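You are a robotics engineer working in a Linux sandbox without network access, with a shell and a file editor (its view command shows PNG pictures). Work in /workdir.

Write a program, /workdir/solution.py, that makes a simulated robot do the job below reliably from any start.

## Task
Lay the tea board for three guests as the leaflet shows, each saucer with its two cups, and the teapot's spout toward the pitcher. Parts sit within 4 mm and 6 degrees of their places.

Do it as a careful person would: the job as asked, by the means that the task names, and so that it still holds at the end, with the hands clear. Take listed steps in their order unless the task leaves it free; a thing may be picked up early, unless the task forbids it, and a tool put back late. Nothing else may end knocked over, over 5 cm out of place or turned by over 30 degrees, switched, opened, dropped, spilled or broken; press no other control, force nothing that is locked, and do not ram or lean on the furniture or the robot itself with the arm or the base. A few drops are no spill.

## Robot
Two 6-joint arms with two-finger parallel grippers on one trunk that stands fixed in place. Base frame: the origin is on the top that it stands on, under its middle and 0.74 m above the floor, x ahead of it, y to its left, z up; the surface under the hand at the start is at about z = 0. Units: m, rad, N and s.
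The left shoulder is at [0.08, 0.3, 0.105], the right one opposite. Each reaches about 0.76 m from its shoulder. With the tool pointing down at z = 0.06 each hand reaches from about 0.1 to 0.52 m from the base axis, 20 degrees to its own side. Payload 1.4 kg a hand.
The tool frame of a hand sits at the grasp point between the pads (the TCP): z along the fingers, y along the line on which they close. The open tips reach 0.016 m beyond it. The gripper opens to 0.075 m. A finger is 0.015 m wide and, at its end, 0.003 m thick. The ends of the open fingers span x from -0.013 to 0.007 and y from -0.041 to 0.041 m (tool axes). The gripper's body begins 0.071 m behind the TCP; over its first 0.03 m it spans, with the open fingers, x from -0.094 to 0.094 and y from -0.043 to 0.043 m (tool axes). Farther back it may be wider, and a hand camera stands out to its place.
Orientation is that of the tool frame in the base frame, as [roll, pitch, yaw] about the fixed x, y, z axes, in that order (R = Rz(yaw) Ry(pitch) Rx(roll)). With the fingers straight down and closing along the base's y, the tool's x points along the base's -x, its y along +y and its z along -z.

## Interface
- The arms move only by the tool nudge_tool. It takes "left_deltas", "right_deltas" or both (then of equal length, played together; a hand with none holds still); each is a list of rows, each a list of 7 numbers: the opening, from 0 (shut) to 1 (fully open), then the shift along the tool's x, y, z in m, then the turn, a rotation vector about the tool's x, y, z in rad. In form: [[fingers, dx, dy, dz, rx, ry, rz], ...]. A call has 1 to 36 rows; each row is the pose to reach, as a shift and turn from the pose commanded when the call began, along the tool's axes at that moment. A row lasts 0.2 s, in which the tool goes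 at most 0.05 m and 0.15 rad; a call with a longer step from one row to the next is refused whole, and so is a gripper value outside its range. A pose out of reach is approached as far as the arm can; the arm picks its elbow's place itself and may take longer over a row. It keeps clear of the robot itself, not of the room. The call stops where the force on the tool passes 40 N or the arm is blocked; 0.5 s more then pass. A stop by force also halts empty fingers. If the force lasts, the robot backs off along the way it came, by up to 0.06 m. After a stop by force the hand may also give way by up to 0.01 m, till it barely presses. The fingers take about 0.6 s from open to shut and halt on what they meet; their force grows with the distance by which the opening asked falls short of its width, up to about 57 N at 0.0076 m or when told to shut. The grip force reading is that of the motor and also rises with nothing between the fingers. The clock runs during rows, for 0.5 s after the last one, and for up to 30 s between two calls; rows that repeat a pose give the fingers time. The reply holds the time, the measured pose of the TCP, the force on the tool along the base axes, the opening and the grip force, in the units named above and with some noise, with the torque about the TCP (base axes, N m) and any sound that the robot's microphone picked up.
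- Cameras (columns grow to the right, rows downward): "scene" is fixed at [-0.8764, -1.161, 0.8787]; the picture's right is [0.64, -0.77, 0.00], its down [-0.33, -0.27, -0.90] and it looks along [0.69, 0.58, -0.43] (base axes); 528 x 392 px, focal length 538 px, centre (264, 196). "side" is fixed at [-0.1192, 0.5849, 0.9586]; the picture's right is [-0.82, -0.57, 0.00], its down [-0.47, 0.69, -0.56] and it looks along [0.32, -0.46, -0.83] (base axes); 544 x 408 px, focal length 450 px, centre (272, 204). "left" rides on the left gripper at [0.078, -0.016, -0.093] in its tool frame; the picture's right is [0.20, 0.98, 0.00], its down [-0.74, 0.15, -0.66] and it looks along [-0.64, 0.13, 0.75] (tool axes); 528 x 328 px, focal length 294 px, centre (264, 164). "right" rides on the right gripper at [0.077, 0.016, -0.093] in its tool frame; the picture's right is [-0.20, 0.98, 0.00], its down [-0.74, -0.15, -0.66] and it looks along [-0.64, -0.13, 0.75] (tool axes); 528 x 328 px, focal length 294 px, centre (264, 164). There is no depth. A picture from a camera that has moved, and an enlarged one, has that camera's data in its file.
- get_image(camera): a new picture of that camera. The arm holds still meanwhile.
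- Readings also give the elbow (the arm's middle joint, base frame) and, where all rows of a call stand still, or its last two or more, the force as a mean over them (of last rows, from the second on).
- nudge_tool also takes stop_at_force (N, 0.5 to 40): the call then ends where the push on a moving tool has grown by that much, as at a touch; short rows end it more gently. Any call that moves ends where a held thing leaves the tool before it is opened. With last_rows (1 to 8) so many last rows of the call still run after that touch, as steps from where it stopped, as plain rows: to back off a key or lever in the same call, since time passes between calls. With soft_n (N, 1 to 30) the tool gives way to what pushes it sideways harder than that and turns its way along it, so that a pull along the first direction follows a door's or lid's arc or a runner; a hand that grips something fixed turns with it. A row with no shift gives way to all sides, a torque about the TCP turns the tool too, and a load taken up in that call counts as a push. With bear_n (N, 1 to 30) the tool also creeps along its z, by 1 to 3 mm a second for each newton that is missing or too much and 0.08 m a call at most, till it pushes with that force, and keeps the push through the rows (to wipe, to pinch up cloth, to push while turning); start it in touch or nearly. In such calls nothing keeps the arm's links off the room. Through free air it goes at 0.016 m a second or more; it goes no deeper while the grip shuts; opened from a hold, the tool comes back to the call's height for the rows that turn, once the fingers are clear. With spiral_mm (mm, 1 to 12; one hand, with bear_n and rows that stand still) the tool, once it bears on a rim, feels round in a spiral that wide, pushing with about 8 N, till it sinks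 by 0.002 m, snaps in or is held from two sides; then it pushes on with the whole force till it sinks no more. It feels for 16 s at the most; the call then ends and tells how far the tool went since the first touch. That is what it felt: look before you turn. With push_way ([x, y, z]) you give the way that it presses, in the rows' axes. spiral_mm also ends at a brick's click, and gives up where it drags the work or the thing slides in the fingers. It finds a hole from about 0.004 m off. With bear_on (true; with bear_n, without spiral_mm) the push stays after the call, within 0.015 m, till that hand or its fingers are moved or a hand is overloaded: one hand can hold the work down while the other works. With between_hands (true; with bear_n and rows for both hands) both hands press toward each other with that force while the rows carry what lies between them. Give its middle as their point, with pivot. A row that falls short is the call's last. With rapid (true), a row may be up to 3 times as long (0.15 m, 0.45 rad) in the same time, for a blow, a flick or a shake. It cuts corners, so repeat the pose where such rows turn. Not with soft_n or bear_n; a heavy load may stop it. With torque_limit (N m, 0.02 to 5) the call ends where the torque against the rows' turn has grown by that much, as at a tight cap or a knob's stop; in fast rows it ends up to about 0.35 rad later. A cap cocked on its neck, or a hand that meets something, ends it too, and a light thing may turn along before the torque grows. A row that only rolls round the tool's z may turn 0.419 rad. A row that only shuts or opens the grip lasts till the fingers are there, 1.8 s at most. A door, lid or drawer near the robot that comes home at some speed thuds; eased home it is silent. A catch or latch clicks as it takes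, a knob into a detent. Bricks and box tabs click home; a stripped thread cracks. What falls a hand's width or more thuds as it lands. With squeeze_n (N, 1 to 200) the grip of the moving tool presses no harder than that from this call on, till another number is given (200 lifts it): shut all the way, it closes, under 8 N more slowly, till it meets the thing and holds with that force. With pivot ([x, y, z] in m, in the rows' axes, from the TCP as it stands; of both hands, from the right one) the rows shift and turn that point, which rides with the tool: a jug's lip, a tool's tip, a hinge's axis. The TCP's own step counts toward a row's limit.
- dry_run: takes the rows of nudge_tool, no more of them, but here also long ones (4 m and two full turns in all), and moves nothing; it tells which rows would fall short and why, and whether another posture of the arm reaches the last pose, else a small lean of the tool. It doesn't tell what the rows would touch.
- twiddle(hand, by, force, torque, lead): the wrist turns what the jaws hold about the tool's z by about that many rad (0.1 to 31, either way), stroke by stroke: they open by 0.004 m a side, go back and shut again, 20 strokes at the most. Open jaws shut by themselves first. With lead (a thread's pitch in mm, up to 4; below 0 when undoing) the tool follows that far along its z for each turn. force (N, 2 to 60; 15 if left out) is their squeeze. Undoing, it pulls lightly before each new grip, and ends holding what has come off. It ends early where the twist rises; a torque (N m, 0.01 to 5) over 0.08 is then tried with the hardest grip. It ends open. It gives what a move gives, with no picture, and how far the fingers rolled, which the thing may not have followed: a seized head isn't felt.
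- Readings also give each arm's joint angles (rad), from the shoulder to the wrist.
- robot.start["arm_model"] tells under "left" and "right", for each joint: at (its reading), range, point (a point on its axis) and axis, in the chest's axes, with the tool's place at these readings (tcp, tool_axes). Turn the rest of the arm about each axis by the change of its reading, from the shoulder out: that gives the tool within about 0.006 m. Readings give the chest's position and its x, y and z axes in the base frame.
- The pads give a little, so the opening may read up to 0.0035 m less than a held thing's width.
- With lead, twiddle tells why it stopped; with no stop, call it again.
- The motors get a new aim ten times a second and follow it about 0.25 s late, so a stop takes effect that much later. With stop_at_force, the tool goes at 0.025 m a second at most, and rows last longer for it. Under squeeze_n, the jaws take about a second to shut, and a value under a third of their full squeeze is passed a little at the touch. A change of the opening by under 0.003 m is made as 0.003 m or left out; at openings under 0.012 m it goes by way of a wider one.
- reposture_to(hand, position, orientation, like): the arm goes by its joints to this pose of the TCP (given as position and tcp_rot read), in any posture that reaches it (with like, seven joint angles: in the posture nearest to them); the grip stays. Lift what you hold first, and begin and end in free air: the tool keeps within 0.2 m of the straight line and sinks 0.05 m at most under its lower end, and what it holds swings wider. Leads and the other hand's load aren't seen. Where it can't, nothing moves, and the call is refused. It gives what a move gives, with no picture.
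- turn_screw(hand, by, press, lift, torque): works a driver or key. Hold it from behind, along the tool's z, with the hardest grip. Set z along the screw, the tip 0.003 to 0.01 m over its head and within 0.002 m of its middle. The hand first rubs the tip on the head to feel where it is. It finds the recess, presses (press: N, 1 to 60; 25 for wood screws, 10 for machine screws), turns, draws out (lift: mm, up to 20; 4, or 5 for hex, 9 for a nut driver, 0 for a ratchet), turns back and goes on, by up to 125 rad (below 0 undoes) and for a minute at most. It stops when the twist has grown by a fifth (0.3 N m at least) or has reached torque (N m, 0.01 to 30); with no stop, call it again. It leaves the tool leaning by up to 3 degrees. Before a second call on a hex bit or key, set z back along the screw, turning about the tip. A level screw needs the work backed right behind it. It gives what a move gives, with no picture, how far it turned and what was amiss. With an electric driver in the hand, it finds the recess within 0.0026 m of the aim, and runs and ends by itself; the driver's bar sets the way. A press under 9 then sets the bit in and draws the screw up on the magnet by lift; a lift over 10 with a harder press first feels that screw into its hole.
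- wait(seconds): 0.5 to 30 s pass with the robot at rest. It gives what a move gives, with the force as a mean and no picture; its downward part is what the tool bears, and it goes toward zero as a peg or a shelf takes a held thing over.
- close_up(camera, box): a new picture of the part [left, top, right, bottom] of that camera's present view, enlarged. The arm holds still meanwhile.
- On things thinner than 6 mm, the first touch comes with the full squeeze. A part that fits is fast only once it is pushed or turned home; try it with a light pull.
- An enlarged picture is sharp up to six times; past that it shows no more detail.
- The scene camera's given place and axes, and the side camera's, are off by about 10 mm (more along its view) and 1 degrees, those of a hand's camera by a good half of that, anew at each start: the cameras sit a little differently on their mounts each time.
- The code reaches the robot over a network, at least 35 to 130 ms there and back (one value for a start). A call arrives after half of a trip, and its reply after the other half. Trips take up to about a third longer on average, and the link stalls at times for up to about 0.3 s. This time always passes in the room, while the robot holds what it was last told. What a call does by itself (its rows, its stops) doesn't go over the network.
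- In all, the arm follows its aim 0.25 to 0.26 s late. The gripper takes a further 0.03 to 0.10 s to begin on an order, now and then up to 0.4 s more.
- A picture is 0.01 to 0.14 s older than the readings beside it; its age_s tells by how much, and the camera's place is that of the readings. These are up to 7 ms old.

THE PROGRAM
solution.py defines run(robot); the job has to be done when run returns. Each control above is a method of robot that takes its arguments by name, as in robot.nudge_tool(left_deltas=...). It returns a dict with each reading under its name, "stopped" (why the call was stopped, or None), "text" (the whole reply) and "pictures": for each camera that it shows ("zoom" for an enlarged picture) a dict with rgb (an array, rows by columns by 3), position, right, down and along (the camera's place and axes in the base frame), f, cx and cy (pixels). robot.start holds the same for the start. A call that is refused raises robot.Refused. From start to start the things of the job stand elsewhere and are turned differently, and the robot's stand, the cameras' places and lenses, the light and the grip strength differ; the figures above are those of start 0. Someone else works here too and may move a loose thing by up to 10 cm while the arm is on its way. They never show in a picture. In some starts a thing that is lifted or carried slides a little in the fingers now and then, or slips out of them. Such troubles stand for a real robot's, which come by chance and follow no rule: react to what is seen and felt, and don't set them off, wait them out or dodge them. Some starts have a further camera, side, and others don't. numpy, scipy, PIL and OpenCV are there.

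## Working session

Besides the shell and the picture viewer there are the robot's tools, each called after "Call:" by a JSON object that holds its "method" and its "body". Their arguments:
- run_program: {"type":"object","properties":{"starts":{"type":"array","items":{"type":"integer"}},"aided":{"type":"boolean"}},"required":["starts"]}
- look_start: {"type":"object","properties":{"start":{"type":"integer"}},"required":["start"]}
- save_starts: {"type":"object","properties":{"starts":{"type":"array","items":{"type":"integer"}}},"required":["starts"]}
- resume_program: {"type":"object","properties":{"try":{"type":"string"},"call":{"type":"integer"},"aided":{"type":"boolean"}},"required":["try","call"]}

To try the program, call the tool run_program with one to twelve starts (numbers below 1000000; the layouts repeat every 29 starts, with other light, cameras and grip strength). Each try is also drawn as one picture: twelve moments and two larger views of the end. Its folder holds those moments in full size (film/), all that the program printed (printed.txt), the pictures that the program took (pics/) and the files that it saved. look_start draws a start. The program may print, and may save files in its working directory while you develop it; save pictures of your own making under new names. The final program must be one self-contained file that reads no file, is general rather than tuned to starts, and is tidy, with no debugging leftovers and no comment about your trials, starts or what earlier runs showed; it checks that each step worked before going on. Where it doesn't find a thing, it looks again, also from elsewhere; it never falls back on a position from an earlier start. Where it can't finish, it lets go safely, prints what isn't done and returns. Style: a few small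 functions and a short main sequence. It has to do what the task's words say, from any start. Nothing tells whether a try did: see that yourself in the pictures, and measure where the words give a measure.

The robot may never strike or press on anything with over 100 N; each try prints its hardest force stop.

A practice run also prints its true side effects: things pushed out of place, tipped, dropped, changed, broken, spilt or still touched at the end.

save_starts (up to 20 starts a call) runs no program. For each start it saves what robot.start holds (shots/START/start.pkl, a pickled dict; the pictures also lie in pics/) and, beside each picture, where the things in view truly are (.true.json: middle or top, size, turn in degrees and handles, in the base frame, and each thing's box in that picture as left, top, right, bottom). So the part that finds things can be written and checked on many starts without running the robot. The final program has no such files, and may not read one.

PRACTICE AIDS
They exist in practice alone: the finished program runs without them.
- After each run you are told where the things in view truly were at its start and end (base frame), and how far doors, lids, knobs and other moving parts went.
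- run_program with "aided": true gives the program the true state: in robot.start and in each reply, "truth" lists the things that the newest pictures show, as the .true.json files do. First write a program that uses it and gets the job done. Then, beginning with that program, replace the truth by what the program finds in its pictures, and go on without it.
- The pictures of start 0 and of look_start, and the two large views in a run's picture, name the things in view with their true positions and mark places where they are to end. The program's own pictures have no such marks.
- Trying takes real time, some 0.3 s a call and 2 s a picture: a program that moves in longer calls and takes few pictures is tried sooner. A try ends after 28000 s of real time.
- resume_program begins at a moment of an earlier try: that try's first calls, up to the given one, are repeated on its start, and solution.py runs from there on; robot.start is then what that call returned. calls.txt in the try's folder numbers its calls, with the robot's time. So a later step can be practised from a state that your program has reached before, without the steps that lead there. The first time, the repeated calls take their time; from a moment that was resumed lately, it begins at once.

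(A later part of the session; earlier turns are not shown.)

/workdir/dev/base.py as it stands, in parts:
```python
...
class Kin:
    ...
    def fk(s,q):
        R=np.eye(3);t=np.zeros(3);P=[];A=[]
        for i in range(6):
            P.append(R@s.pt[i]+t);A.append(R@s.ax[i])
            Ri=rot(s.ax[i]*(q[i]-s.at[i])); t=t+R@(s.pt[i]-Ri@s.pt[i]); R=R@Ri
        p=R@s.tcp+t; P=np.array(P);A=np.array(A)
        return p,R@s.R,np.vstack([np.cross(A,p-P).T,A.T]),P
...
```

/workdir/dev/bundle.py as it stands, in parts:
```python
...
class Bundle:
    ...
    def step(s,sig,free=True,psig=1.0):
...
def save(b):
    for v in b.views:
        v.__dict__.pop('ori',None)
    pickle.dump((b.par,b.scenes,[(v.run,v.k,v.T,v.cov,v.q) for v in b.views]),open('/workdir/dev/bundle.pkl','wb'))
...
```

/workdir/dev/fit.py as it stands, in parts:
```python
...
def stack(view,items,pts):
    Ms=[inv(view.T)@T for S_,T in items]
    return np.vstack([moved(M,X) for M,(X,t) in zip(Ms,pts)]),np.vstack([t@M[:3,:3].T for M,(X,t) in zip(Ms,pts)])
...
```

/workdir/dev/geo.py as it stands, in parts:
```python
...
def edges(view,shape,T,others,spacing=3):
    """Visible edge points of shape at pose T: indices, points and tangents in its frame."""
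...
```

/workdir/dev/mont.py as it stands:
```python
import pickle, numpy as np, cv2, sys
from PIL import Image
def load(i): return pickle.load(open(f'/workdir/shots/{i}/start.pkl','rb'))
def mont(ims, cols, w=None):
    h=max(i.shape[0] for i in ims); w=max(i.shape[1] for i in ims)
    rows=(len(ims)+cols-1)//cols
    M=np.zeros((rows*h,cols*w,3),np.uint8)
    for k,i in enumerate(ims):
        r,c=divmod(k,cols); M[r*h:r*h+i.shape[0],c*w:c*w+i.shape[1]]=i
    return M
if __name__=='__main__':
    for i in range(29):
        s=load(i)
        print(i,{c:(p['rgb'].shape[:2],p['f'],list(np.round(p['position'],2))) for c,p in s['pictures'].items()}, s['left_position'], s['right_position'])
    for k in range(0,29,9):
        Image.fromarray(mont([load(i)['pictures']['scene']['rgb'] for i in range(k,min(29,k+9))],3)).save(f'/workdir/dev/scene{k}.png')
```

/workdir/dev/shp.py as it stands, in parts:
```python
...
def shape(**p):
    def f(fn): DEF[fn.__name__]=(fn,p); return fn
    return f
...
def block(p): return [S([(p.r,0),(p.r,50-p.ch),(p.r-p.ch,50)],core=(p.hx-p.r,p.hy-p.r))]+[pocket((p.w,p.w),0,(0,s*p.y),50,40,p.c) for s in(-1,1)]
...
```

```bash
cd /workdir; ls runs/004_start0/pics runs/005_start0/pics runs/006_start1/pics runs/007_start2/pics; cat runs/005_start0/solution.py | tail -30; cat runs/006_start1/solution.py | tail -20
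```

```text
runs/004_start0/pics:
000_left.json
000_left.png
000_right.json
000_right.png
000_scene.json
000_scene.png
000_side.json
000_side.png
005_right.json
005_right.png
006_zoom.json
006_zoom.png
007_zoom.json
007_zoom.png
008_zoom.json
008_zoom.png
009_zoom.json
009_zoom.png
010_zoom.json
010_zoom.png
014_right.json
014_right.png
015_zoom.json
015_zoom.png

runs/005_start0/pics:
000_left.json
000_left.png
000_right.json
000_right.png
000_scene.json
000_scene.png
000_side.json
000_side.png
002_right.json
002_right.png
003_zoom.json
003_zoom.png
004_zoom.json
004_zoom.png
005_zoom.json
005_zoom.png
006_zoom.json
006_zoom.png
007_zoom.json
007_zoom.png
008_zoom.json
008_zoom.png
010_right.json
010_right.png
011_zoom.json
011_zoom.png
012_zoom.json
012_zoom.png
013_zoom.json
013_zoom.png

runs/006_start1/pics:
000_left.json
000_left.png
000_right.json
000_right.png
000_scene.json
000_scene.png
000_side.json
000_side.png
002_right.json
002_right.png
003_zoom.json
003_zoom.png
004_zoom.json
004_zoom.png
005_zoom.json
005_zoom.png
006_zoom.json
006_zoom.png
007_zoom.json
007_zoom.png
008_zoom.json
008_zoom.png

runs/007_start2/pics:
000_left.json
000_left.png
000_right.json
000_right.png
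000_scene.json
000_scene.png
000_side.json
000_side.png
001_zoom.json
001_zoom.png
002_zoom.json
002_zoom.png
003_zoom.json
003_zoom.png
004_zoom.json
004_zoom.png
006_right.json
006_right.png
009_right.json
009_right.png
011_right.json
011_right.png
014_right.json
014_right.png
016_right.json
016_right.png
018_right.json
018_right.png
021_right.json
021_right.png
023_right.json
023_right.png
025_right.json
025_right.png
028_right.json
028_right.png
031_right.json
031_right.png
033_right.json
033_right.png
035_right.json
035_right.png
038_right.json
038_right.png
040_right.json
040_right.png
042_right.json
042_right.png
045_left.json
045_left.png
047_left.json
047_left.png
049_left.json
049_left.png
052_left.json
052_left.png
054_left.json
054_left.png
057_left.json
057_left.png
059_left.json
059_left.png
061_left.json
061_left.png
064_left.json
064_left.png
066_left.json
066_left.png
        s.robot=robot;s.h=h;s.K=Kin(robot.start,h);s.p,s.R=pose(robot.start,h);s.q=s.K.at.copy();s.g=1;s.r=robot.start
    def go(s,p,R,g=None,hold=2,**kw):
        if g is not None: s.g=g
        q1,m=s.K.ik(np.array(p),R,s.q)
        if m<0: print('IK margin',m,q1)
        n=1
        while True:
            Q=[s.K.fk(s.q+(q1-s.q)*k/n)[:2] for k in range(n+1)]
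            if all(np.linalg.norm(a[0]-b[0])<0.045 and Rot.from_matrix(a[1].T@b[1]).magnitude()<0.14 for a,b in zip(Q,Q[1:])): break
            n+=1
        rows=[[s.g,*(s.R.T@(a-s.p)),*Rot.from_matrix(s.R.T@b).as_rotvec()] for a,b in Q[1:]]
        s.r=s.robot.nudge_tool(**{s.h+'_deltas':rows+[rows[-1]]*hold},**kw)
        s.p,s.R=Q[-1];s.q=q1
        pm,Rm=pose(s.r,s.h)
        print(s.h,'t',s.r['time'],'err',((pm-s.p)*1000).round(1),np.degrees(Rot.from_matrix(Rm@s.R.T).as_rotvec()).round(2),s.r['stopped'])
        return s.r
def tool_for_cam(robot,h,cam_pos,R):
    c=np.array([0.078,-0.016 if h=='left' else 0.016,-0.093])
    return np.array(cam_pos)-R@c
def run(robot):
    A=Arm(robot,'right')
    R=down(0.2,0.95); A.go(tool_for_cam(robot,'right',[0.28,-0.05,0.30],R),R)
    r=robot.get_image(camera='right')
    for j in range(2):
      for i in range(3):
        robot.close_up(camera='right',box=[110+i*105,0+j*75,110+i*105+120,75+j*75])
    R=down(0.2,0.35); A.go(tool_for_cam(robot,'right',[0.2,-0.05,0.30],R),R)
    r=robot.get_image(camera='right')
    for i in range(3):
        robot.close_up(camera='right',box=[i*176,0,176+i*176,110])
            n+=1
        rows=[[s.g,*(s.R.T@(a-s.p)),*Rot.from_matrix(s.R.T@b).as_rotvec()] for a,b in Q[1:]]
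        s.r=s.robot.nudge_tool(**{s.h+'_deltas':rows+[rows[-1]]*hold},**kw)
        s.p,s.R=Q[-1];s.q=q1
        pm,Rm=pose(s.r,s.h)
        print(s.h,'t',s.r['time'],'err',((pm-s.p)*1000).round(1),np.degrees(Rot.from_matrix(Rm@s.R.T).as_rotvec()).round(2),s.r['stopped'])
        return s.r
def tool_for_cam(robot,h,cam_pos,R):
    c=np.array([0.078,-0.016 if h=='left' else 0.016,-0.093])
    return np.array(cam_pos)-R@c
def proj(pic,P):
    d=np.array(P)-pic['position']; z=d@pic['along']
    return np.array([pic['cx']+pic['f']*(d@pic['right'])/z, pic['cy']+pic['f']*(d@pic['down'])/z])
def run(robot):
    A=Arm(robot,'right')
    R=down(0.05,0.62); A.go(tool_for_cam(robot,'right',[0.31,-0.04,0.25],R),R)
    r=robot.get_image(camera='right')
    for j in range(2):
      for i in range(3):
        robot.close_up(camera='right',box=[100+i*110,0+j*70,100+i*110+120,75+j*70])
```

```bash
cd /workdir/dev; python -c "
from mont import *
import glob
ims=[np.array(Image.open(f).convert('RGB'))[::-1,::-1] for f in sorted(glob.glob('../runs/006_start1/pics/00[2-8]*.png'))]
ims=[(255*(i/255)**0.7).astype('u1') for i in ims]
Image.fromarray(mont(ims[::-1],3)).save('a.png')
"
```

```text
(no output)
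```

View /workdir/dev/a.png

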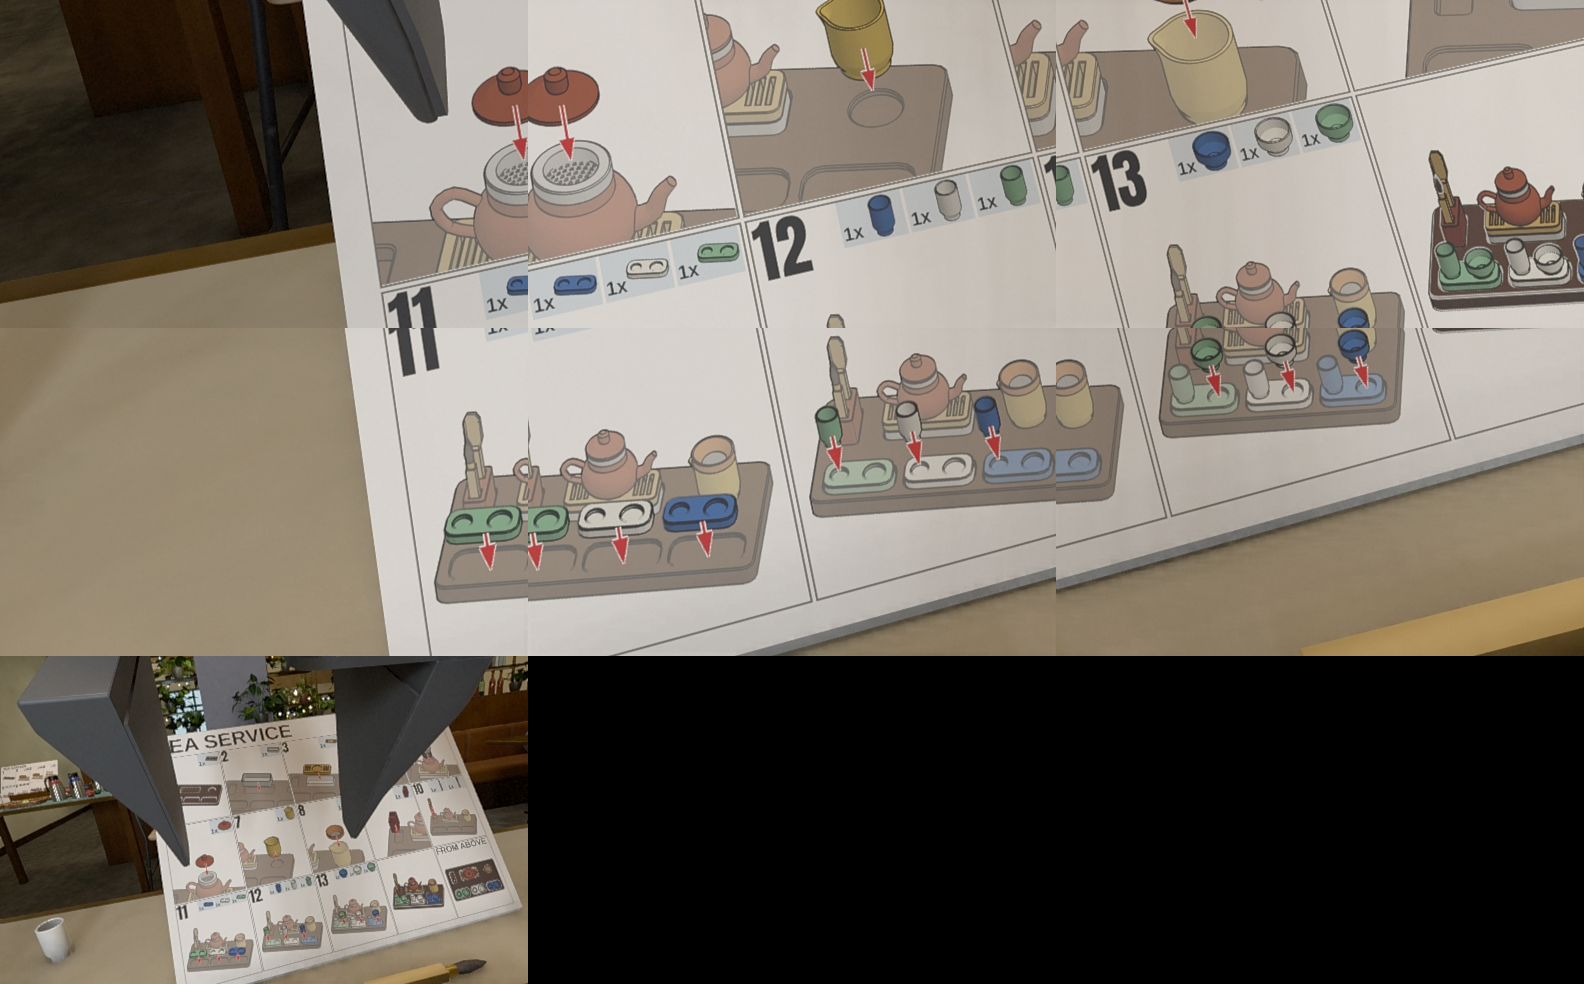

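```bash
cd /workdir/dev; cat > t8.py <<'E'
from mont import *; from kin import *
np.set_printoptions(precision=4,suppress=True,linewidth=190)
for i in (0,5,14,22):
    s=load(i); print(i,s['chest position'],s['chest axes'],s['left_position'],s['right_position'],s['left_joint angles'],s['right_joint angles'])
for h in('left','right'):
    A=[]
    for i in range(29):
        K=Kin(load(i),h); p,R,J,P=K.fk(np.array([0,0,np.pi/2,0,np.pi/2,0])); A.append(np.r_[p,R.ravel(),P.ravel(),J[3:].T.ravel()])
    A=np.array(A); m=A.mean(0); print(h,m[:3],m[3:12],'\n',m[12:30].reshape(6,3),'\n',m[30:].reshape(6,3),A.std(0).max())
s=load(0); print(s['pictures']['left']['position'],s['pictures']['left']['right'],s['pictures']['left'].keys(),[k for k in s])
print(s['arm_model']['left'])
E
python t8.py; cat ../runs/010_start13/calls.txt | head -8 | cut -c1-300
```

```text
0 [-0.0, -0.0001, 0.1052] [[1.0, 0.0, 0.0], [0.0, 1.0, 0.0], [0.0, 0.0, 1.0]] [0.3986, 0.2971, 0.1327] [0.3976, -0.2977, 0.131] [0.005, 0.435, 0.0, 1.262, 1.442, 1.566, 0.007] [0.003, 0.433, 0.0, 1.272, 1.436, 1.567, 0.007]
5 [0.0001, -0.0, 0.105] [[1.0, 0.0, 0.0], [0.0, 1.0, 0.0], [0.0, 0.0, 1.0]] [0.1917, 0.525, 0.1326] [0.3991, -0.2975, 0.1309] [-0.904, 0.049, 0.0, 1.747, 1.344, 1.58, -0.899] [0.003, 0.435, 0.0, 1.269, 1.433, 1.567, 0.014]
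14 [-0.0001, -0.0, 0.1051] [[1.0, 0.0, 0.0], [0.0, 1.0, 0.0], [0.0, 0.0, 1.0]] [0.3986, 0.2974, 0.132] [0.206, -0.5167, 0.1309] [0.005, 0.433, 0.0, 1.267, 1.438, 1.566, 0.009] [-0.846, 0.061, 0.0, 1.74, 1.34, 1.58, -0.843]
22 [0.0001, -0.0001, 0.1049] [[1.0, 0.0, 0.0], [0.0, 1.0, 0.0], [0.0, 0.0, 1.0]] [0.3991, 0.2975, 0.1318] [0.1589, -0.5393, 0.1308] [0.003, 0.433, 0.0, 1.267, 1.435, 1.566, 0.007] [-1.03, 0.023, 0.0, 1.782, 1.335, 1.576, -1.025]
left [0.5653 0.3    0.385 ] [ 0.  0.  1. -0.  1. -0. -1. -0.  0.] 
 [[0.06   0.3    0.0641]
 [0.08   0.3    0.105 ]
 [0.08   0.3    0.369 ]
 [0.325  0.3    0.429 ]
 [0.399  0.3    0.4685]
 [0.4343 0.3    0.429 ]] 
 [[ 0.  0. -1.]
 [ 0.  1.  0.]
 [ 0.  1. -0.]
 [ 0.  1. -0.]
 [-0.  0.  1.]
 [-1.  0. -0.]] 0.00013279915421248535
right [ 0.5653 -0.3     0.385 ] [-0.  0.  1. -0.  1. -0. -1. -0. -0.] 
 [[ 0.06   -0.3     0.0641]
 [ 0.08   -0.2999  0.105 ]
 [ 0.08   -0.2999  0.369 ]
 [ 0.325  -0.2999  0.429 ]
 [ 0.399  -0.3     0.4685]
 [ 0.4343 -0.3     0.429 ]] 
 [[ 0.  0.  1.]
 [ 0.  1.  0.]
 [ 0.  1.  0.]
 [ 0.  1.  0.]
 [-0.  0. -1.]
 [ 1. -0. -0.]] 0.0001363950833991543
[0.3211 0.2806 0.2262] [-0.2075  0.9782 -0.0076] dict_keys(['position', 'right', 'down', 'along', 'f', 'cx', 'cy', 'age_s', 'rgb']) ['stopped', 'text', 'time', 'left_position', 'left_tcp_rot', 'left_ft_force', 'left_torque', 'left_finger_gap', 'left_gripper_force', 'left_joint angles', 'left_elbow', 'right_position', 'right_tcp_rot', 'right_ft_force', 'right_torque', 'right_finger_gap', 'right_gripper_force', 'right_joint angles', 'right_elbow', 'chest position', 'chest axes', 'pictures', 'arm_model']
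{'at': [0.00436, 0.43424, 0.0, 1.26222, 1.44164, 1.56486, 0.00768], 'range': [[-2.58309, 3.01942], [-1.53589, 2.05949], [0.0, 0.0], [0.03491, 3.05433], [-1.53589, 1.53589], [0.03491, 3.10669], [-2.05949, 2.05949]], 'point': [[0.06, 0.3, -0.0409], [0.08, 0.2999, 0.0], [0.08, 0.2999, 0.0], [0.1911, 0.2994, 0.2395], [0.4417, 0.2983, 0.2683], [0.4814, 0.2981, 0.1945], [0.442, 0.2981, 0.159]], 'axis': [[0.0, 0.0, -1.0], [0.0044, 1.0, 0.0], [0.0, 0.0, 0.0], [0.0044, 1.0, 0.0], [0.0044, 1.0, 0.0], [1.0, -0.0044, 0.0034], [-0.0034, 0.006, 1.0]], 'slides': [False, False, False, False, False, False, False], 'tcp': [0.3985, 0.2972, 0.0279], 'tool_axes': [[-1.0, -0.0033, -0.0033], [-0.0032, 1.0, -0.006], [0.0034, -0.006, -1.0]]}
1 1.6 s nudge_tool
2 3.1 s wait
3 3.9 s nudge_tool
4 4.6 s nudge_tool
5 5.4 s nudge_tool
6 6.1 s nudge_tool
7 6.9 s nudge_tool
8 7.6 s nudge_tool
```

```bash
mkdir -p /workdir/dev/src; cd /workdir/dev; cat > src/p1_math.py <<'E'
"""Lays the tea board for three guests, as the leaflet shows.

The hand cameras find every part by its colour and fit a model of its edges.
One Kalman filter holds the parts' poses and the errors of both arms, so each
picture also calibrates the arm that took it.
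"""
from dataclasses import dataclass
from functools import cached_property

import cv2
import numpy as np
from scipy.spatial.transform import Rotation

MM = 0.001
DEG = np.pi / 180
X_AXIS, Y_AXIS, Z_AXIS = range(3)


class Failed(Exception):
    """A step did not work."""


# ---------------------------------------------------------------- poses

def unit(v):
    return v / np.maximum(np.linalg.norm(v, axis=-1, keepdims=True), 1e-12)


def shift(x=0.0, y=0.0, z=0.0):
    T = np.tile(np.eye(4), np.broadcast(x, y, z).shape + (1, 1))
    T[..., 0, 3], T[..., 1, 3], T[..., 2, 3] = x, y, z
    return T


def spin(axis, angle):
    T = np.tile(np.eye(4), np.shape(angle) + (1, 1))
    i, j = (axis + 1) % 3, (axis + 2) % 3
    T[..., i, i] = T[..., j, j] = np.cos(angle)
    T[..., j, i], T[..., i, j] = np.sin(angle), -np.sin(angle)
    return T


def flat(x, y, z=0.0, yaw=0.0):
    return shift(x, y, z) @ spin(Z_AXIS, yaw)


def frame(position, axes):
    T = shift(*position)
    T[:3, :3] = axes
    return T


def pose_of(step):
    """The pose given by a shift and a rotation vector."""
    return frame(step[:3], Rotation.from_rotvec(step[3:]).as_matrix())


def step_of(T):
    return np.r_[T[:3, 3], Rotation.from_matrix(T[:3, :3]).as_rotvec()]


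def inv(T):
    return np.linalg.inv(T)


def moved(T, points):
    """Points (n, 3) carried by one pose or by each of several."""
    return points @ np.swapaxes(T[..., :3, :3], -1, -2) + T[..., None, :3, 3]


def adjoint(T):
    """Turns a small step in the frame T into one in T's parent frame."""
    R = T[:3, :3]
    return np.block([[R, np.cross(T[:3, 3], R.T).T], [np.zeros((3, 3)), R]])


def heading(T):
    return np.arctan2(T[1, 0] - T[0, 1], T[0, 0] + T[1, 1])


def spread(length, angle):
    return np.repeat([length, angle], 3)


E
cat > src/p3_kin.py <<'E'
# ---------------------------------------------------------------- kinematics

UPPER_ARM, FOREARM, WRIST = 0.264, (0.245, 0.06), 0.074
SHOULDER = (0.02, 0.105)
JOINTS = [(shift(z=SHOULDER[1]), Z_AXIS), (shift(SHOULDER[0]), Y_AXIS), (shift(z=UPPER_ARM), Y_AXIS),
          (shift(FOREARM[0], 0, FOREARM[1]), Y_AXIS), (shift(WRIST), Z_AXIS), (shift(), X_AXIS)]
TOOL = shift(0.1663, 0, -0.044) @ spin(Y_AXIS, np.pi / 2)
LIMITS = np.array([[-2.5, -1.5, -1.5, -1.53, -1.5, -2.05], [2.5, 2.05, 1.48, 1.53, 1.5, 2.05]])


def forward(q):
    """The frames of the six links and of the tool, from the arm's foot."""
    T, frames = np.eye(4), []
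    for k, (offset, axis) in enumerate(JOINTS):
        T = T @ offset @ spin(axis, q[..., k])
        frames.append(T)
    return np.stack(frames + [T @ TOOL], -3)


def inverse(T):
    """Joint angles for tool poses T, and how far they are from the limits of reach (rad)."""
    T = T @ inv(TOOL)
    swing = np.arctan2(T[..., 1, 3], T[..., 0, 3])
    T = spin(Z_AXIS, -swing) @ T
    side = np.arcsin(np.clip(T[..., 1, 0], -1, 1))
    pitch = (np.arctan2(-T[..., 2, 0], T[..., 0, 0]) + np.pi / 2) % (2 * np.pi) - np.pi / 2
    roll = np.arctan2(-T[..., 1, 2], T[..., 1, 1])
    out = T[..., 0, 3] - SHOULDER[0] - WRIST * np.cos(pitch)
    up = T[..., 2, 3] - SHOULDER[1] + WRIST * np.sin(pitch)
    forearm = np.hypot(*FOREARM)
    cos_bend = (out ** 2 + up ** 2 - UPPER_ARM ** 2 - forearm ** 2) / (2 * UPPER_ARM * forearm)
    bend = np.arccos(np.clip(cos_bend, -1, 1))
    shoulder = np.arctan2(out, up) - np.arctan2(forearm * np.sin(bend), UPPER_ARM + forearm * np.cos(bend))
    elbow = bend - np.arctan2(*FOREARM)
    q = np.stack([swing, shoulder, elbow, pitch - shoulder - elbow, side, roll], -1)
    return q, np.minimum(np.minimum(q - LIMITS[0], LIMITS[1] - q).min(-1), 2 * (0.96 - cos_bend))


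E
cat > t9.py <<'E'
exec(open('src/p1_math.py').read()+open('src/p3_kin.py').read())
from mont import *
np.set_printoptions(precision=3,suppress=True,linewidth=190)
M=pickle.load(open('/workdir/runs/010_start13/moves.pkl','rb'))
E=[]
for h,tag,p,R,q,r in M:
    sg=1 if h=='left' else -1
    T=shift(-0.06,-0.3*sg)@frame(r[h+'_position'],Rotation.from_euler('xyz',r[h+'_tcp_rot']).as_matrix())
    q,m=inverse(T); j=np.array(r[h+'_joint angles'])[[0,1,3,4,5,6]]-[0,0,np.pi/2,0,np.pi/2,0]; j*=[-sg,1,1,1,sg,-sg]
    E.append(np.r_[q-j,np.abs(forward(q)[6]-T).max()])
print(np.mean(E,0)*1e3,np.std(E,0)*1e3)
MOUNT={'left':pose_of(np.array([.0774,-.016,-.0935,-0.5995,-0.4879,1.3037])),'right':pose_of(np.array([.0776,.016,-.093,-0.5151,-0.6325,1.6895]))}
import json
P=[]
for i in range(29):
    d={}
    for f in __import__('glob').glob(f'/workdir/shots/{i}/pics/*.true.json'):
        J=json.load(open(f)); J=J if isinstance(J,list) else list(J.values())[0]
        for t in J: d[t['name']]=t['centre']
    P+=list(d.values())
P=np.array(P); print(len(P))
for h,sg in(('left',1),('right',-1)):
    d=P[:,:2]-[0.06,0.3*sg]; k=P[:,1]*sg>0; r=np.hypot(*d[k].T); a=np.degrees(np.arctan2(d[k,1],d[k,0]))*sg
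    print(h,np.percentile(r,[0,1,10,50,90,99,100]),np.percentile(a,[0,1,10,50,90,99,100]))
for s in(1,-1):
  for q2,q3,q4 in((0,0,1.4),(-0.1,0.1,1.4),(0.1,-0.1,1.4),(-0.3,0.35,1.4),(0.2,-0.1,1.3)):
    F=forward(np.array([0,q2,q3,q4,0.7*s,1.57*s])); C=F[6]@MOUNT['left']; out=[]
    for u in((-264,0),(264,0),(0,-164),(0,164)):
        d=C[:3,:3]@[u[0],u[1],294.5]; out.append((C[:3,3]-d*C[2,3]/d[2])[:2])
    print(s,q2,q3,q4,F[6][:3,3],C[:3,3],C[:3,2],np.array(out).ravel())
E
python t9.py
```

```text
[ 0.048 -0.064 -0.015 -0.132  0.123 -0.064  0.   ] [0.695 0.959 1.184 1.108 0.841 0.897 0.   ]Traceback (most recent call last):
  File "/workdir/dev/t9.py", line 19, in <module>
    for t in J: d[t['name']]=t['centre']
             ^
TypeError: 'float' object is not iterable
```

```bash
cd /workdir/dev; head -c 500 ../shots/3/pics/*side*.true.json ../shots/3/pics/*scene*.true.json | tr -d ' \n' | cut -c1-900; echo; cat tab.py
```

```text
==>../shots/3/pics/000_side.true.json<=={"time_s":0.0,"things":[{"name":"drippan","centre":[0.108,0.137,0.015],"size":[0.124,0.058,0.03],"yaw":-9.0,"tilt":0,"foot_top_z":[0.0,0.03],"box":[351,194,375,222]},{"name":"bamboograte","centre":[0.531,-0.181,0.009],"size":[0.124,0.058,0.018],"yaw":136.0,"tilt":0,"foot_top_z":[0.0,0.018],"box":[276,62,300,92]},{"name":"clayteapot","centre":[0.383,0.012,0.031],"size":[0.137,0.075,0.061],"yaw":5.0,"tilt":0,"foot_top_z":[0.0,0.061]==>../shots/3/pics/000_scene.true.json<=={"time_s":0.0,"things":[{"name":"drippan","centre":[0.108,0.137,0.015],"size":[0.124,0.058,0.03],"yaw":-9.0,"tilt":0,"foot_top_z":[0.0,0.03],"box":[267,153,315,173]},{"name":"bamboograte","centre":[0.531,-0.181,0.009],"size":[0.124,0.058,0.018],"yaw":136.0,"tilt":0,"foot_top_z":[0.0,0.018],"box":[93,144,138,156]},{"name":"clayteapot","centre":[0.383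,0.012,0.031],"size":[0.137,0.075,

import json,glob,collections
import numpy as np
T=collections.defaultdict(dict)
for i in range(29):
    for f in glob.glob(f'shots/{i}/pics/*.true.json'):
        d=json.load(open(f))
        ks=set(d.keys())-{'time_s','things'}
        if ks: print(ks)
        for t in d['things']:
            T[t['name']][i]=t
for n,v in T.items():
    C=np.array([t['centre'] for t in v.values()])
    print(n,len(v),set(tuple(t['size']) for t in v.values()),'x',C[:,0].min(),C[:,0].max(),'y',C[:,1].min(),C[:,1].max(),'z',set(C[:,2].tolist()), set(t['tilt'] for t in v.values()), set(k for t in v.values() for k in t)-{'name','centre','size','yaw','tilt','foot_top_z','box'})
    print('   yaw',[int(t['yaw']) for t in v.values()])
import matplotlib
```

```bash
cd /workdir/dev; sed -i "s/J=J if isinstance(J,list) else list(J.values())\[0\]/J=J['things']/" t9.py; python t9.py
```

```text
[ 0.048 -0.064 -0.015 -0.132  0.123 -0.064  0.   ] [0.695 0.959 1.184 1.108 0.841 0.897 0.   ]
464
left [0.109 0.117 0.168 0.408 0.558 0.637 0.656] [-94.792 -81.572 -52.324  -0.876  47.49   76.389  96.34 ]
right [0.114 0.134 0.19  0.394 0.563 0.652 0.7  ] [-109.255  -80.165  -52.931   -1.264   46.381   70.441  109.128]
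1 0 0 1.4 [0.294 0.141 0.259] [0.258 0.14  0.376] [ 0.3   -0.006 -0.954] [ 0.09   0.095  0.882  0.213  0.341  0.348  0.413 -0.086]
1 -0.1 0.1 1.4 [0.268 0.141 0.257] [0.232 0.14  0.374] [ 0.3   -0.006 -0.954] [ 0.064  0.095  0.854  0.213  0.315  0.347  0.386 -0.085]
1 0.1 -0.1 1.4 [0.321 0.141 0.257] [0.284 0.14  0.374] [ 0.3   -0.006 -0.954] [ 0.117  0.095  0.907  0.213  0.367  0.347  0.439 -0.085]
1 -0.3 0.35 1.4 [0.21  0.141 0.233] [0.18  0.14  0.352] [ 0.252 -0.006 -0.968] [ 0.001  0.097  0.704  0.203  0.24   0.333  0.305 -0.068]
1 0.2 -0.1 1.3 [0.352 0.141 0.229] [0.315 0.14  0.346] [ 0.3   -0.006 -0.954] [ 0.161  0.099  0.89   0.207  0.392  0.331  0.458 -0.068]
-1 0 0 1.4 [ 0.294 -0.141  0.259] [ 0.289 -0.14   0.381] [ 0.038  0.006 -0.999] [ 0.654 -0.083 -0.023 -0.189  0.337 -0.347  0.271  0.072]
-1 -0.1 0.1 1.4 [ 0.268 -0.141  0.257] [ 0.263 -0.14   0.38 ] [ 0.038  0.006 -0.999] [ 0.626 -0.083 -0.048 -0.189  0.31  -0.347  0.245  0.072]
-1 0.1 -0.1 1.4 [ 0.321 -0.141  0.257] [ 0.316 -0.14   0.38 ] [ 0.038  0.006 -0.999] [ 0.679 -0.083  0.004 -0.189  0.363 -0.347  0.297  0.072]
-1 -0.3 0.35 1.4 [ 0.21  -0.141  0.233] [ 0.212 -0.14   0.356] [-0.012  0.006 -1.   ] [ 0.519 -0.089 -0.111 -0.187  0.238 -0.333  0.176  0.059]
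-1 0.2 -0.1 1.3 [ 0.352 -0.141  0.229] [ 0.347 -0.14   0.351] [ 0.038  0.006 -0.999] [ 0.682 -0.087  0.059 -0.185  0.39  -0.331  0.33   0.056]
```

```bash
cd /workdir/dev; df -h /workdir | tail -1; cat > probe_scan.py <<'E'
import pickle
class Arm:
    def __init__(self, robot, side):
        self.robot, self.side, self.sign = robot, side, 1 if side == "left" else -1
        self.foot = shift(0.06, 0.3 * self.sign)
        self.read(robot.start)
        self.aim, self.opening = self.reading, 0.0
    def read(self, reply):
        self.reading = frame(reply[self.side + "_position"], Rotation.from_euler("xyz", reply[self.side + "_tcp_rot"]).as_matrix())
        self.q = inverse(inv(self.foot) @ self.reading)[0]
        self.gap = reply[self.side + "_finger_gap"]
    def go(self, q):
        q0 = inverse(inv(self.foot) @ self.aim)[0]
        Q = np.linspace(q0, q, 200); T = self.foot @ forward(Q)[:, 6]
        s = np.r_[0, np.cumsum([np.max(np.linalg.norm(step_of(inv(a) @ b).reshape(2, 3), axis=1) / [0.044, 0.135]) for a, b in zip(T, T[1:])])]
        T = T[np.searchsorted(s, np.linspace(0, s[-1] - 1e-9, int(s[-1]) + 2)[1:])]
        for k in range(0, len(T), 20):
            rows = [[self.opening, *step_of(inv(self.aim) @ P)] for P in T[k:k + 20]]
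            r = self.robot.nudge_tool(**{self.side + "_deltas": rows + rows[-1:]})
            self.aim = T[k:k + 20][-1]; self.read(r)
            e = step_of(inv(self.aim) @ self.reading)
            if np.abs(e / spread(0.006, 0.03)).max() > 1 or r["stopped"]: print(self.side, q.round(2), e.round(3), r["stopped"], r["text"][:200]); self.aim = self.reading
def run(robot):
    LOG = []; truth = robot.start["truth"]
    arms = [Arm(robot, h) for h in ("left", "right")]
    def shot(A, tag):
        p = robot.get_image(camera=A.side)["pictures"][A.side]; LOG.append((tag, A.side, A.reading, A.gap, p)); return p
    S = [t["centre"] for t in truth if "scoop" in t["name"] or "brush" in t["name"]]
    c = np.mean(S, 0) if S else np.array([0.53, 0, 0])
    for A in arms:
        s = A.sign
        for az in (85, 46, 7, -32, -70): A.go(np.array([s * (az + 22) * DEG, 0, 0, 1.4, -0.7 * s, -1.57 * s])); shot(A, "scan")
        for az in (-45, -9, 27, 63, 99): A.go(np.array([s * (az - 22) * DEG, 0, 0, 1.4, 0.7 * s, 1.57 * s])); shot(A, "scan")
    P = np.array([c[0] + 0.09, c[1] - 0.06, 0.06]); A = arms[0 if P[1] > 0 else 1]
    az = np.arctan2(*(P[:2] - A.foot[:2, 3])[::-1]) * 0.8
    T = flat(*P, az) @ spin(Y_AXIS, np.pi - 0.5) @ shift(-0.078 + 0.64 * 0.33, 0, 0.093 - 0.75 * 0.33) @ shift(0.03, 0, -0.035)
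    q, m = inverse(inv(A.foot) @ T)
    if m > -0.05 and T[2, 3] > 0.13:
        A.go(np.array([q[0], 0, 0, 1.2, 0, 0])); A.go(np.clip(q, *LIMITS)); p = shot(A, "leaflet")
        d = P - p["position"]; u = np.array([p["cx"] + p["f"] * (d @ p["right"]) / (d @ p["along"]), p["cy"] + p["f"] * (d @ p["down"]) / (d @ p["along"])])
        u = np.clip(u, [120, 75], [408, 253])
        LOG.append(("zoom", A.side, A.reading, A.gap, robot.close_up(camera=A.side, box=[int(u[0] - 120), int(u[1] - 75), int(u[0] + 120), int(u[1] + 75)])["pictures"]["zoom"]))
    else: print("no leaflet view", m, T[:3, 3])
    pickle.dump((LOG, truth), open("log.pkl", "wb"))
E
cat src/p1_math.py src/p3_kin.py probe_scan.py > ../solution.py
python - <<'E'
exec(open('/workdir/solution.py').read())
for y in (-0.35,-0.1,0.0,0.1,0.3):
    P=np.array([0.62,y,0.06]); foot=shift(0.06,0.3 if y>0 else -0.3)
    az = np.arctan2(*(P[:2] - foot[:2, 3])[::-1]) * 0.8
    T = flat(*P, az) @ spin(Y_AXIS, np.pi - 0.5) @ shift(-0.078 + 0.64 * 0.33, 0, 0.093 - 0.75 * 0.33) @ shift(0.03, 0, -0.035)
    print(T[:3,3],T[:3,2],inverse(inv(foot)@T))
E
```

```text
/dev/vda        252G  1.8G   80G   3% /
[ 0.3865211  -0.33333885  0.14805965] [ 0.47820949 -0.03412523 -0.87758256] (array([-0.10611891, -0.07696091,  0.27022291,  0.87779026,  0.01671939,
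       -0.03061227]), np.float64(0.6522097426046136))
[ 0.39468574 -0.16343084  0.14805965] [ 0.46148676  0.1299185  -0.87758256] (array([ 0.40188811,  0.05087481,  0.14368895,  0.87965243, -0.06098431,
        0.11200365]), np.float64(0.6503475654498878))
[ 0.40381219 -0.0897375   0.14805965] [ 0.44279404  0.18379959 -0.87758256] (array([ 0.56643922,  0.21268677, -0.04079096,  0.90520188, -0.08261763,
        0.15216208]), np.float64(0.6247981208320047))
[0.39468574 0.16343084 0.14805965] [ 0.46148676 -0.1299185  -0.87758256] (array([-0.40188811,  0.05087481,  0.14368895,  0.87965243,  0.06098431,
       -0.11200365]), np.float64(0.6503475654498878))
[0.38592739 0.3        0.14805965] [ 0.47942554  0.         -0.87758256] (array([ 0.        , -0.08578285,  0.27832955,  0.87824963,  0.        ,
       -0.        ]), np.float64(0.651750372677329))
```

Call:
{"method": "run_program", "body": {"starts": [0,3], "aided": true}}

```text
start 0: the program ran to its end; ended at 64 s after 48 calls; force stops 0; side effects: none; picture: runs/011_start0/film.png
truly, at the start (base frame, m): drip pan middle [0.109, -0.139, 0.015], turned -58.0 degrees; bamboo grate middle [0.347, -0.286, 0.009], turned -87.0 degrees; clay teapot middle [0.453, -0.303, 0.031], turned -87.0 degrees; teapot infuser middle [0.221, -0.316, 0.024], turned -46.0 degrees; clay lid middle [0.455, -0.476, 0.016], turned 39.0 degrees; sharing pitcher middle [0.631, -0.267, 0.033], turned 41.0 degrees; copper strainer middle [0.569, -0.358, 0.01], turned -78.0 degrees; tool block middle [0.226, -0.484, 0.025], turned -129.0 degrees; bamboo scoop middle [0.541, 0.027, 0.006], turned -14.0 degrees; pot brush middle [0.541, -0.134, 0.006], turned -160.0 degrees; green oblong saucer middle [0.193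, 0.207, 0.008], turned -120.0 degrees; green tasting cup middle [0.611, 0.285, 0.015], turned 112.0 degrees; green aroma cup middle [0.387, 0.404, 0.025], turned -120.0 degrees; white oblong saucer middle [0.518, 0.293, 0.008], turned 106.0 degrees; white tasting cup middle [0.369, 0.326, 0.015], turned 76.0 degrees; white aroma cup middle [0.624, 0.404, 0.025], turned 13.0 degrees
truly, at the end (base frame, m): drip pan middle [0.109, -0.139, 0.015], turned -58.0 degrees; bamboo grate middle [0.347, -0.286, 0.009], turned -87.0 degrees; clay teapot middle [0.453, -0.303, 0.031], turned -87.0 degrees; teapot infuser middle [0.221, -0.316, 0.024], turned -46.0 degrees; clay lid middle [0.455, -0.476, 0.016], turned 39.0 degrees; sharing pitcher middle [0.631, -0.267, 0.033], turned 41.0 degrees; copper strainer middle [0.569, -0.358, 0.01], turned -78.0 degrees; tool block middle [0.226, -0.484, 0.025], turned -129.0 degrees; bamboo scoop middle [0.541, 0.027, 0.006], turned -14.0 degrees; pot brush middle [0.541, -0.134, 0.006], turned -160.0 degrees; green oblong saucer middle [0.193, 0.207, 0.008], turned -120.0 degrees; green tasting cup middle [0.611, 0.285, 0.015], turned 112.0 degrees; green aroma cup middle [0.387, 0.404, 0.025], turned -120.0 degrees; white oblong saucer middle [0.518, 0.293, 0.008], turned 106.0 degrees; white tasting cup middle [0.369, 0.326, 0.015], turned 76.0 degrees; white aroma cup middle [0.624, 0.404, 0.025], turned 13.0 degrees

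start 3: the program ran to its end; ended at 63 s after 48 calls; force stops 0; side effects: none; picture: runs/011_start3/film.png
truly, at the start (base frame, m): drip pan middle [0.108, 0.137, 0.015], turned -9.0 degrees; bamboo grate middle [0.531, -0.181, 0.009], turned 136.0 degrees; clay teapot middle [0.383, 0.012, 0.031], turned 5.0 degrees; teapot infuser middle [0.369, -0.2, 0.024], turned -72.0 degrees; clay lid middle [0.247, -0.064, 0.016], turned -76.0 degrees; sharing pitcher middle [0.54, 0.051, 0.033], turned 165.0 degrees; copper strainer middle [0.574, -0.06, 0.01], turned -67.0 degrees; tool block middle [0.164, 0.258, 0.025], turned 92.0 degrees; bamboo scoop middle [0.51, 0.421, 0.006], turned -5.0 degrees; pot brush middle [0.505, 0.223, 0.006], turned 180.0 degrees; green oblong saucer middle [0.341, 0.596, 0.008], turned 95.0 degrees; green tasting cup middle [0.472, 0.792, 0.015], turned -3.0 degrees; green aroma cup middle [0.201, 0.502, 0.025], turned -98.0 degrees; white oblong saucer middle [0.443, 0.546, 0.008], turned 77.0 degrees; white tasting cup middle [0.164, 0.405, 0.015], turned 90.0 degrees; white aroma cup middle [0.507, 0.635, 0.025], turned -106.0 degrees
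truly, at the end (base frame, m): drip pan middle [0.108, 0.137, 0.015], turned -9.0 degrees; bamboo grate middle [0.531, -0.181, 0.009], turned 136.0 degrees; clay teapot middle [0.383, 0.012, 0.031], turned 5.0 degrees; teapot infuser middle [0.369, -0.2, 0.024], turned -72.0 degrees; clay lid middle [0.247, -0.064, 0.016], turned -76.0 degrees; sharing pitcher middle [0.54, 0.051, 0.033], turned 165.0 degrees; copper strainer middle [0.574, -0.06, 0.01], turned -67.0 degrees; tool block middle [0.164, 0.258, 0.025], turned 92.0 degrees; bamboo scoop middle [0.51, 0.421, 0.006], turned -5.0 degrees; pot brush middle [0.505, 0.223, 0.006], turned 180.0 degrees; green oblong saucer middle [0.341, 0.596, 0.008], turned 95.0 degrees; green tasting cup middle [0.472, 0.792, 0.015], turned -3.0 degrees; green aroma cup middle [0.201, 0.502, 0.025], turned -98.0 degrees; white oblong saucer middle [0.443, 0.546, 0.008], turned 77.0 degrees; white tasting cup middle [0.164, 0.405, 0.015], turned 90.0 degrees; white aroma cup middle [0.507, 0.635, 0.025], turned -106.0 degrees
```

```bash
cd /workdir/dev; cat ../runs/011_start*/printed.txt; python -c "
from mont import *
L,t=pickle.load(open('../runs/011_start0/log.pkl','rb'))
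Image.fromarray(mont([cv2.resize((255*(l[4]['rgb']/255)**0.8).astype('u1'),None,fx=.75,fy=.75,interpolation=cv2.INTER_AREA) for l in L[:20]],5)).save('a.png')
L3,t=pickle.load(open('../runs/011_start3/log.pkl','rb'))
Image.fromarray(mont([l[4]['rgb'][::-1,::-1] for l in L[20:]+L3[20:]],2)).save('b.png')
"
```

```text
(no output)
```

View /workdir/dev/a.png

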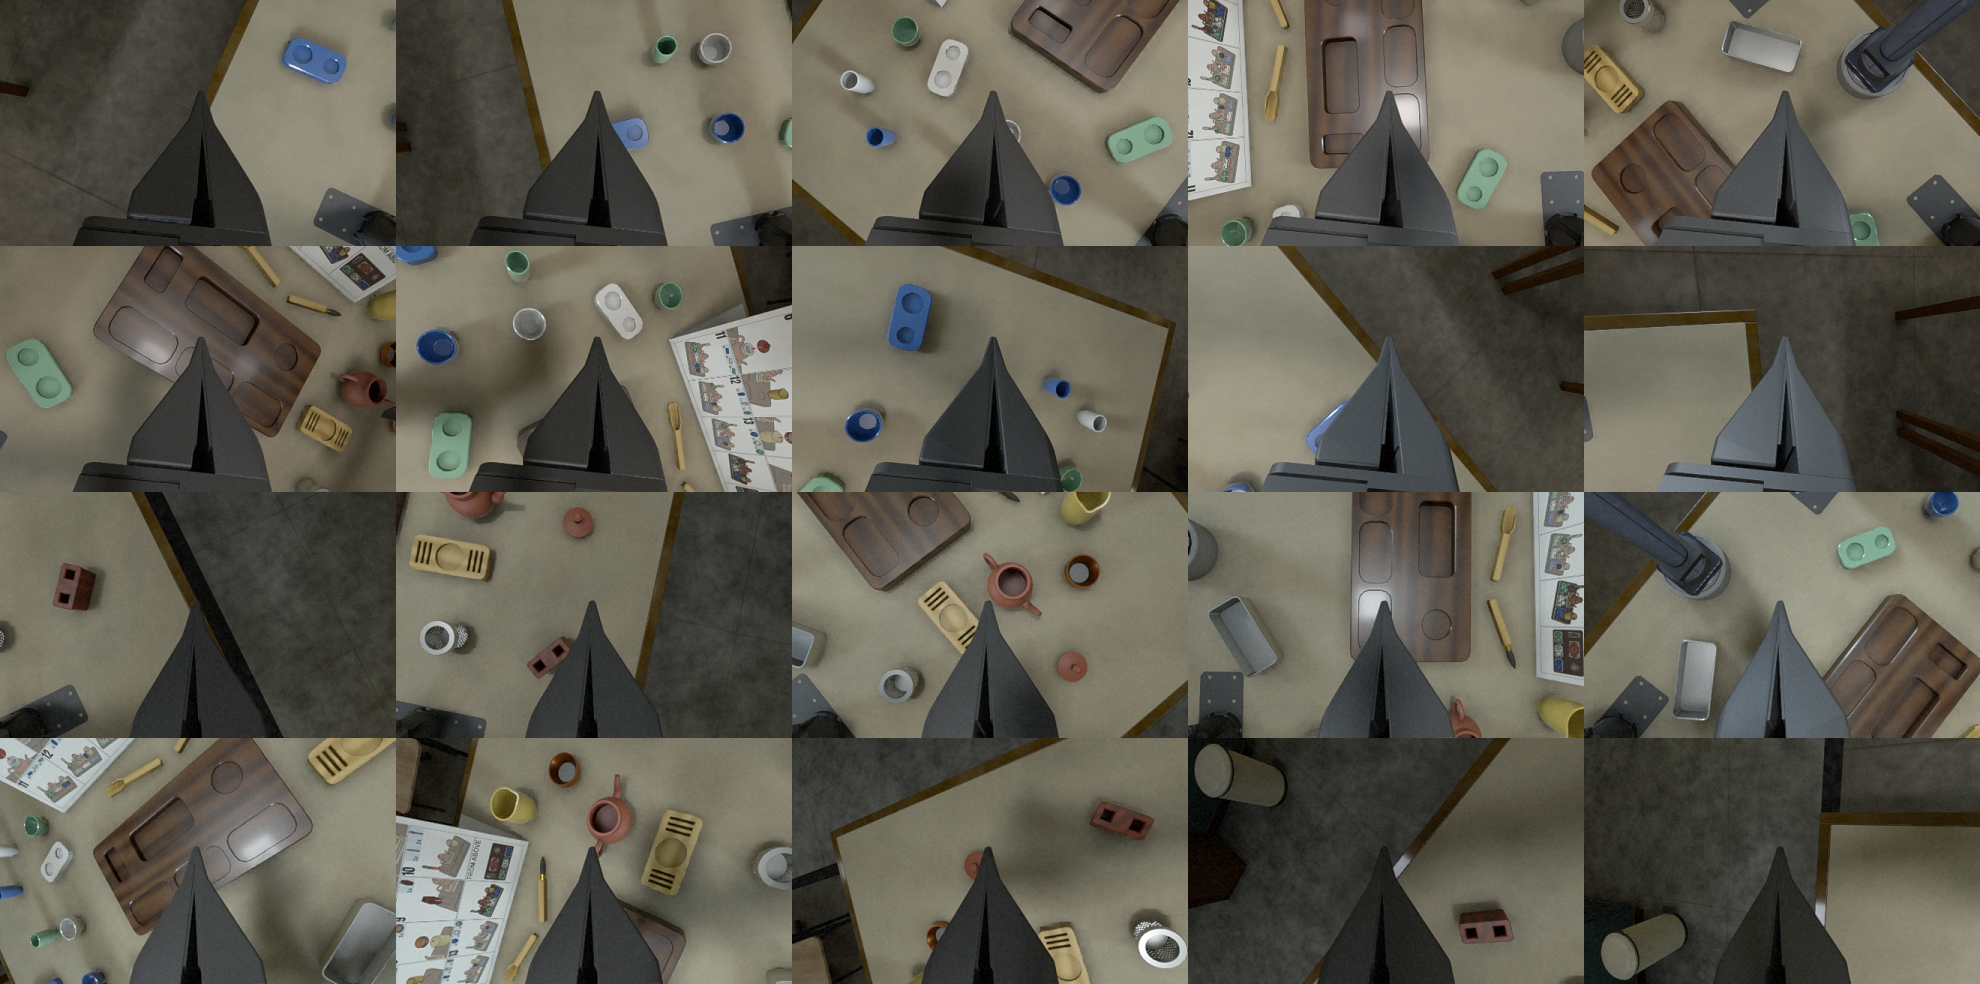

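View /workdir/dev/b.png

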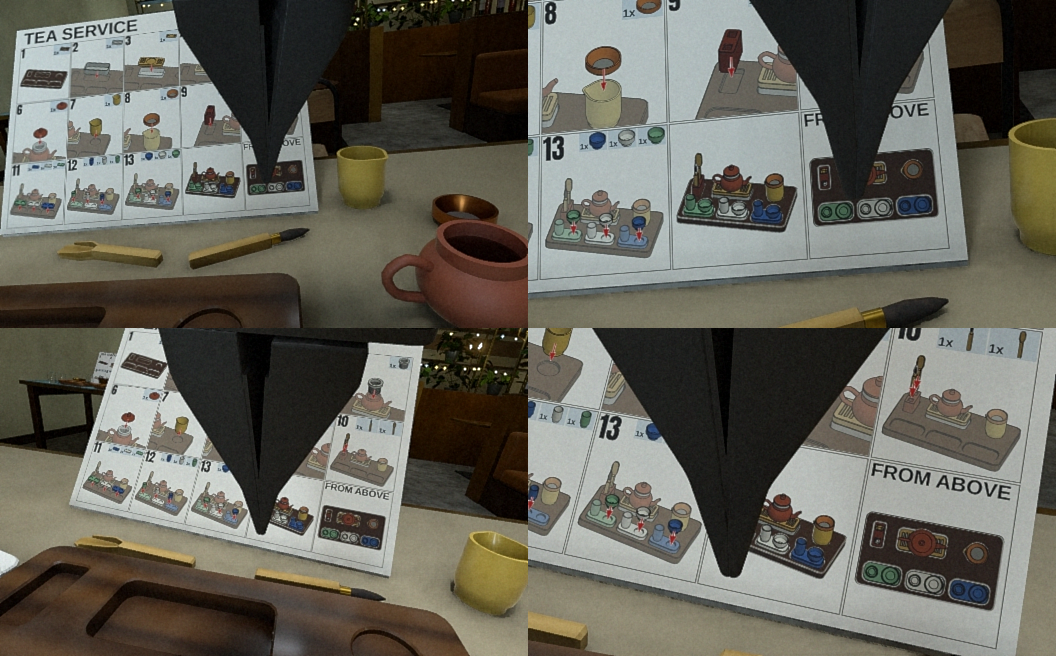

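```bash
cd /workdir/dev; sed -i 's/        A.go(np.array(\[q\[0\], 0, 0, 1.2, 0, 0\]))/        A.opening = 1.0; A.go(np.array([q[0], 0, 0, 1.2, 0, 0]))/' probe_scan.py; cat src/p1_math.py src/p3_kin.py probe_scan.py > ../solution.py
```

```text
(no output)
```

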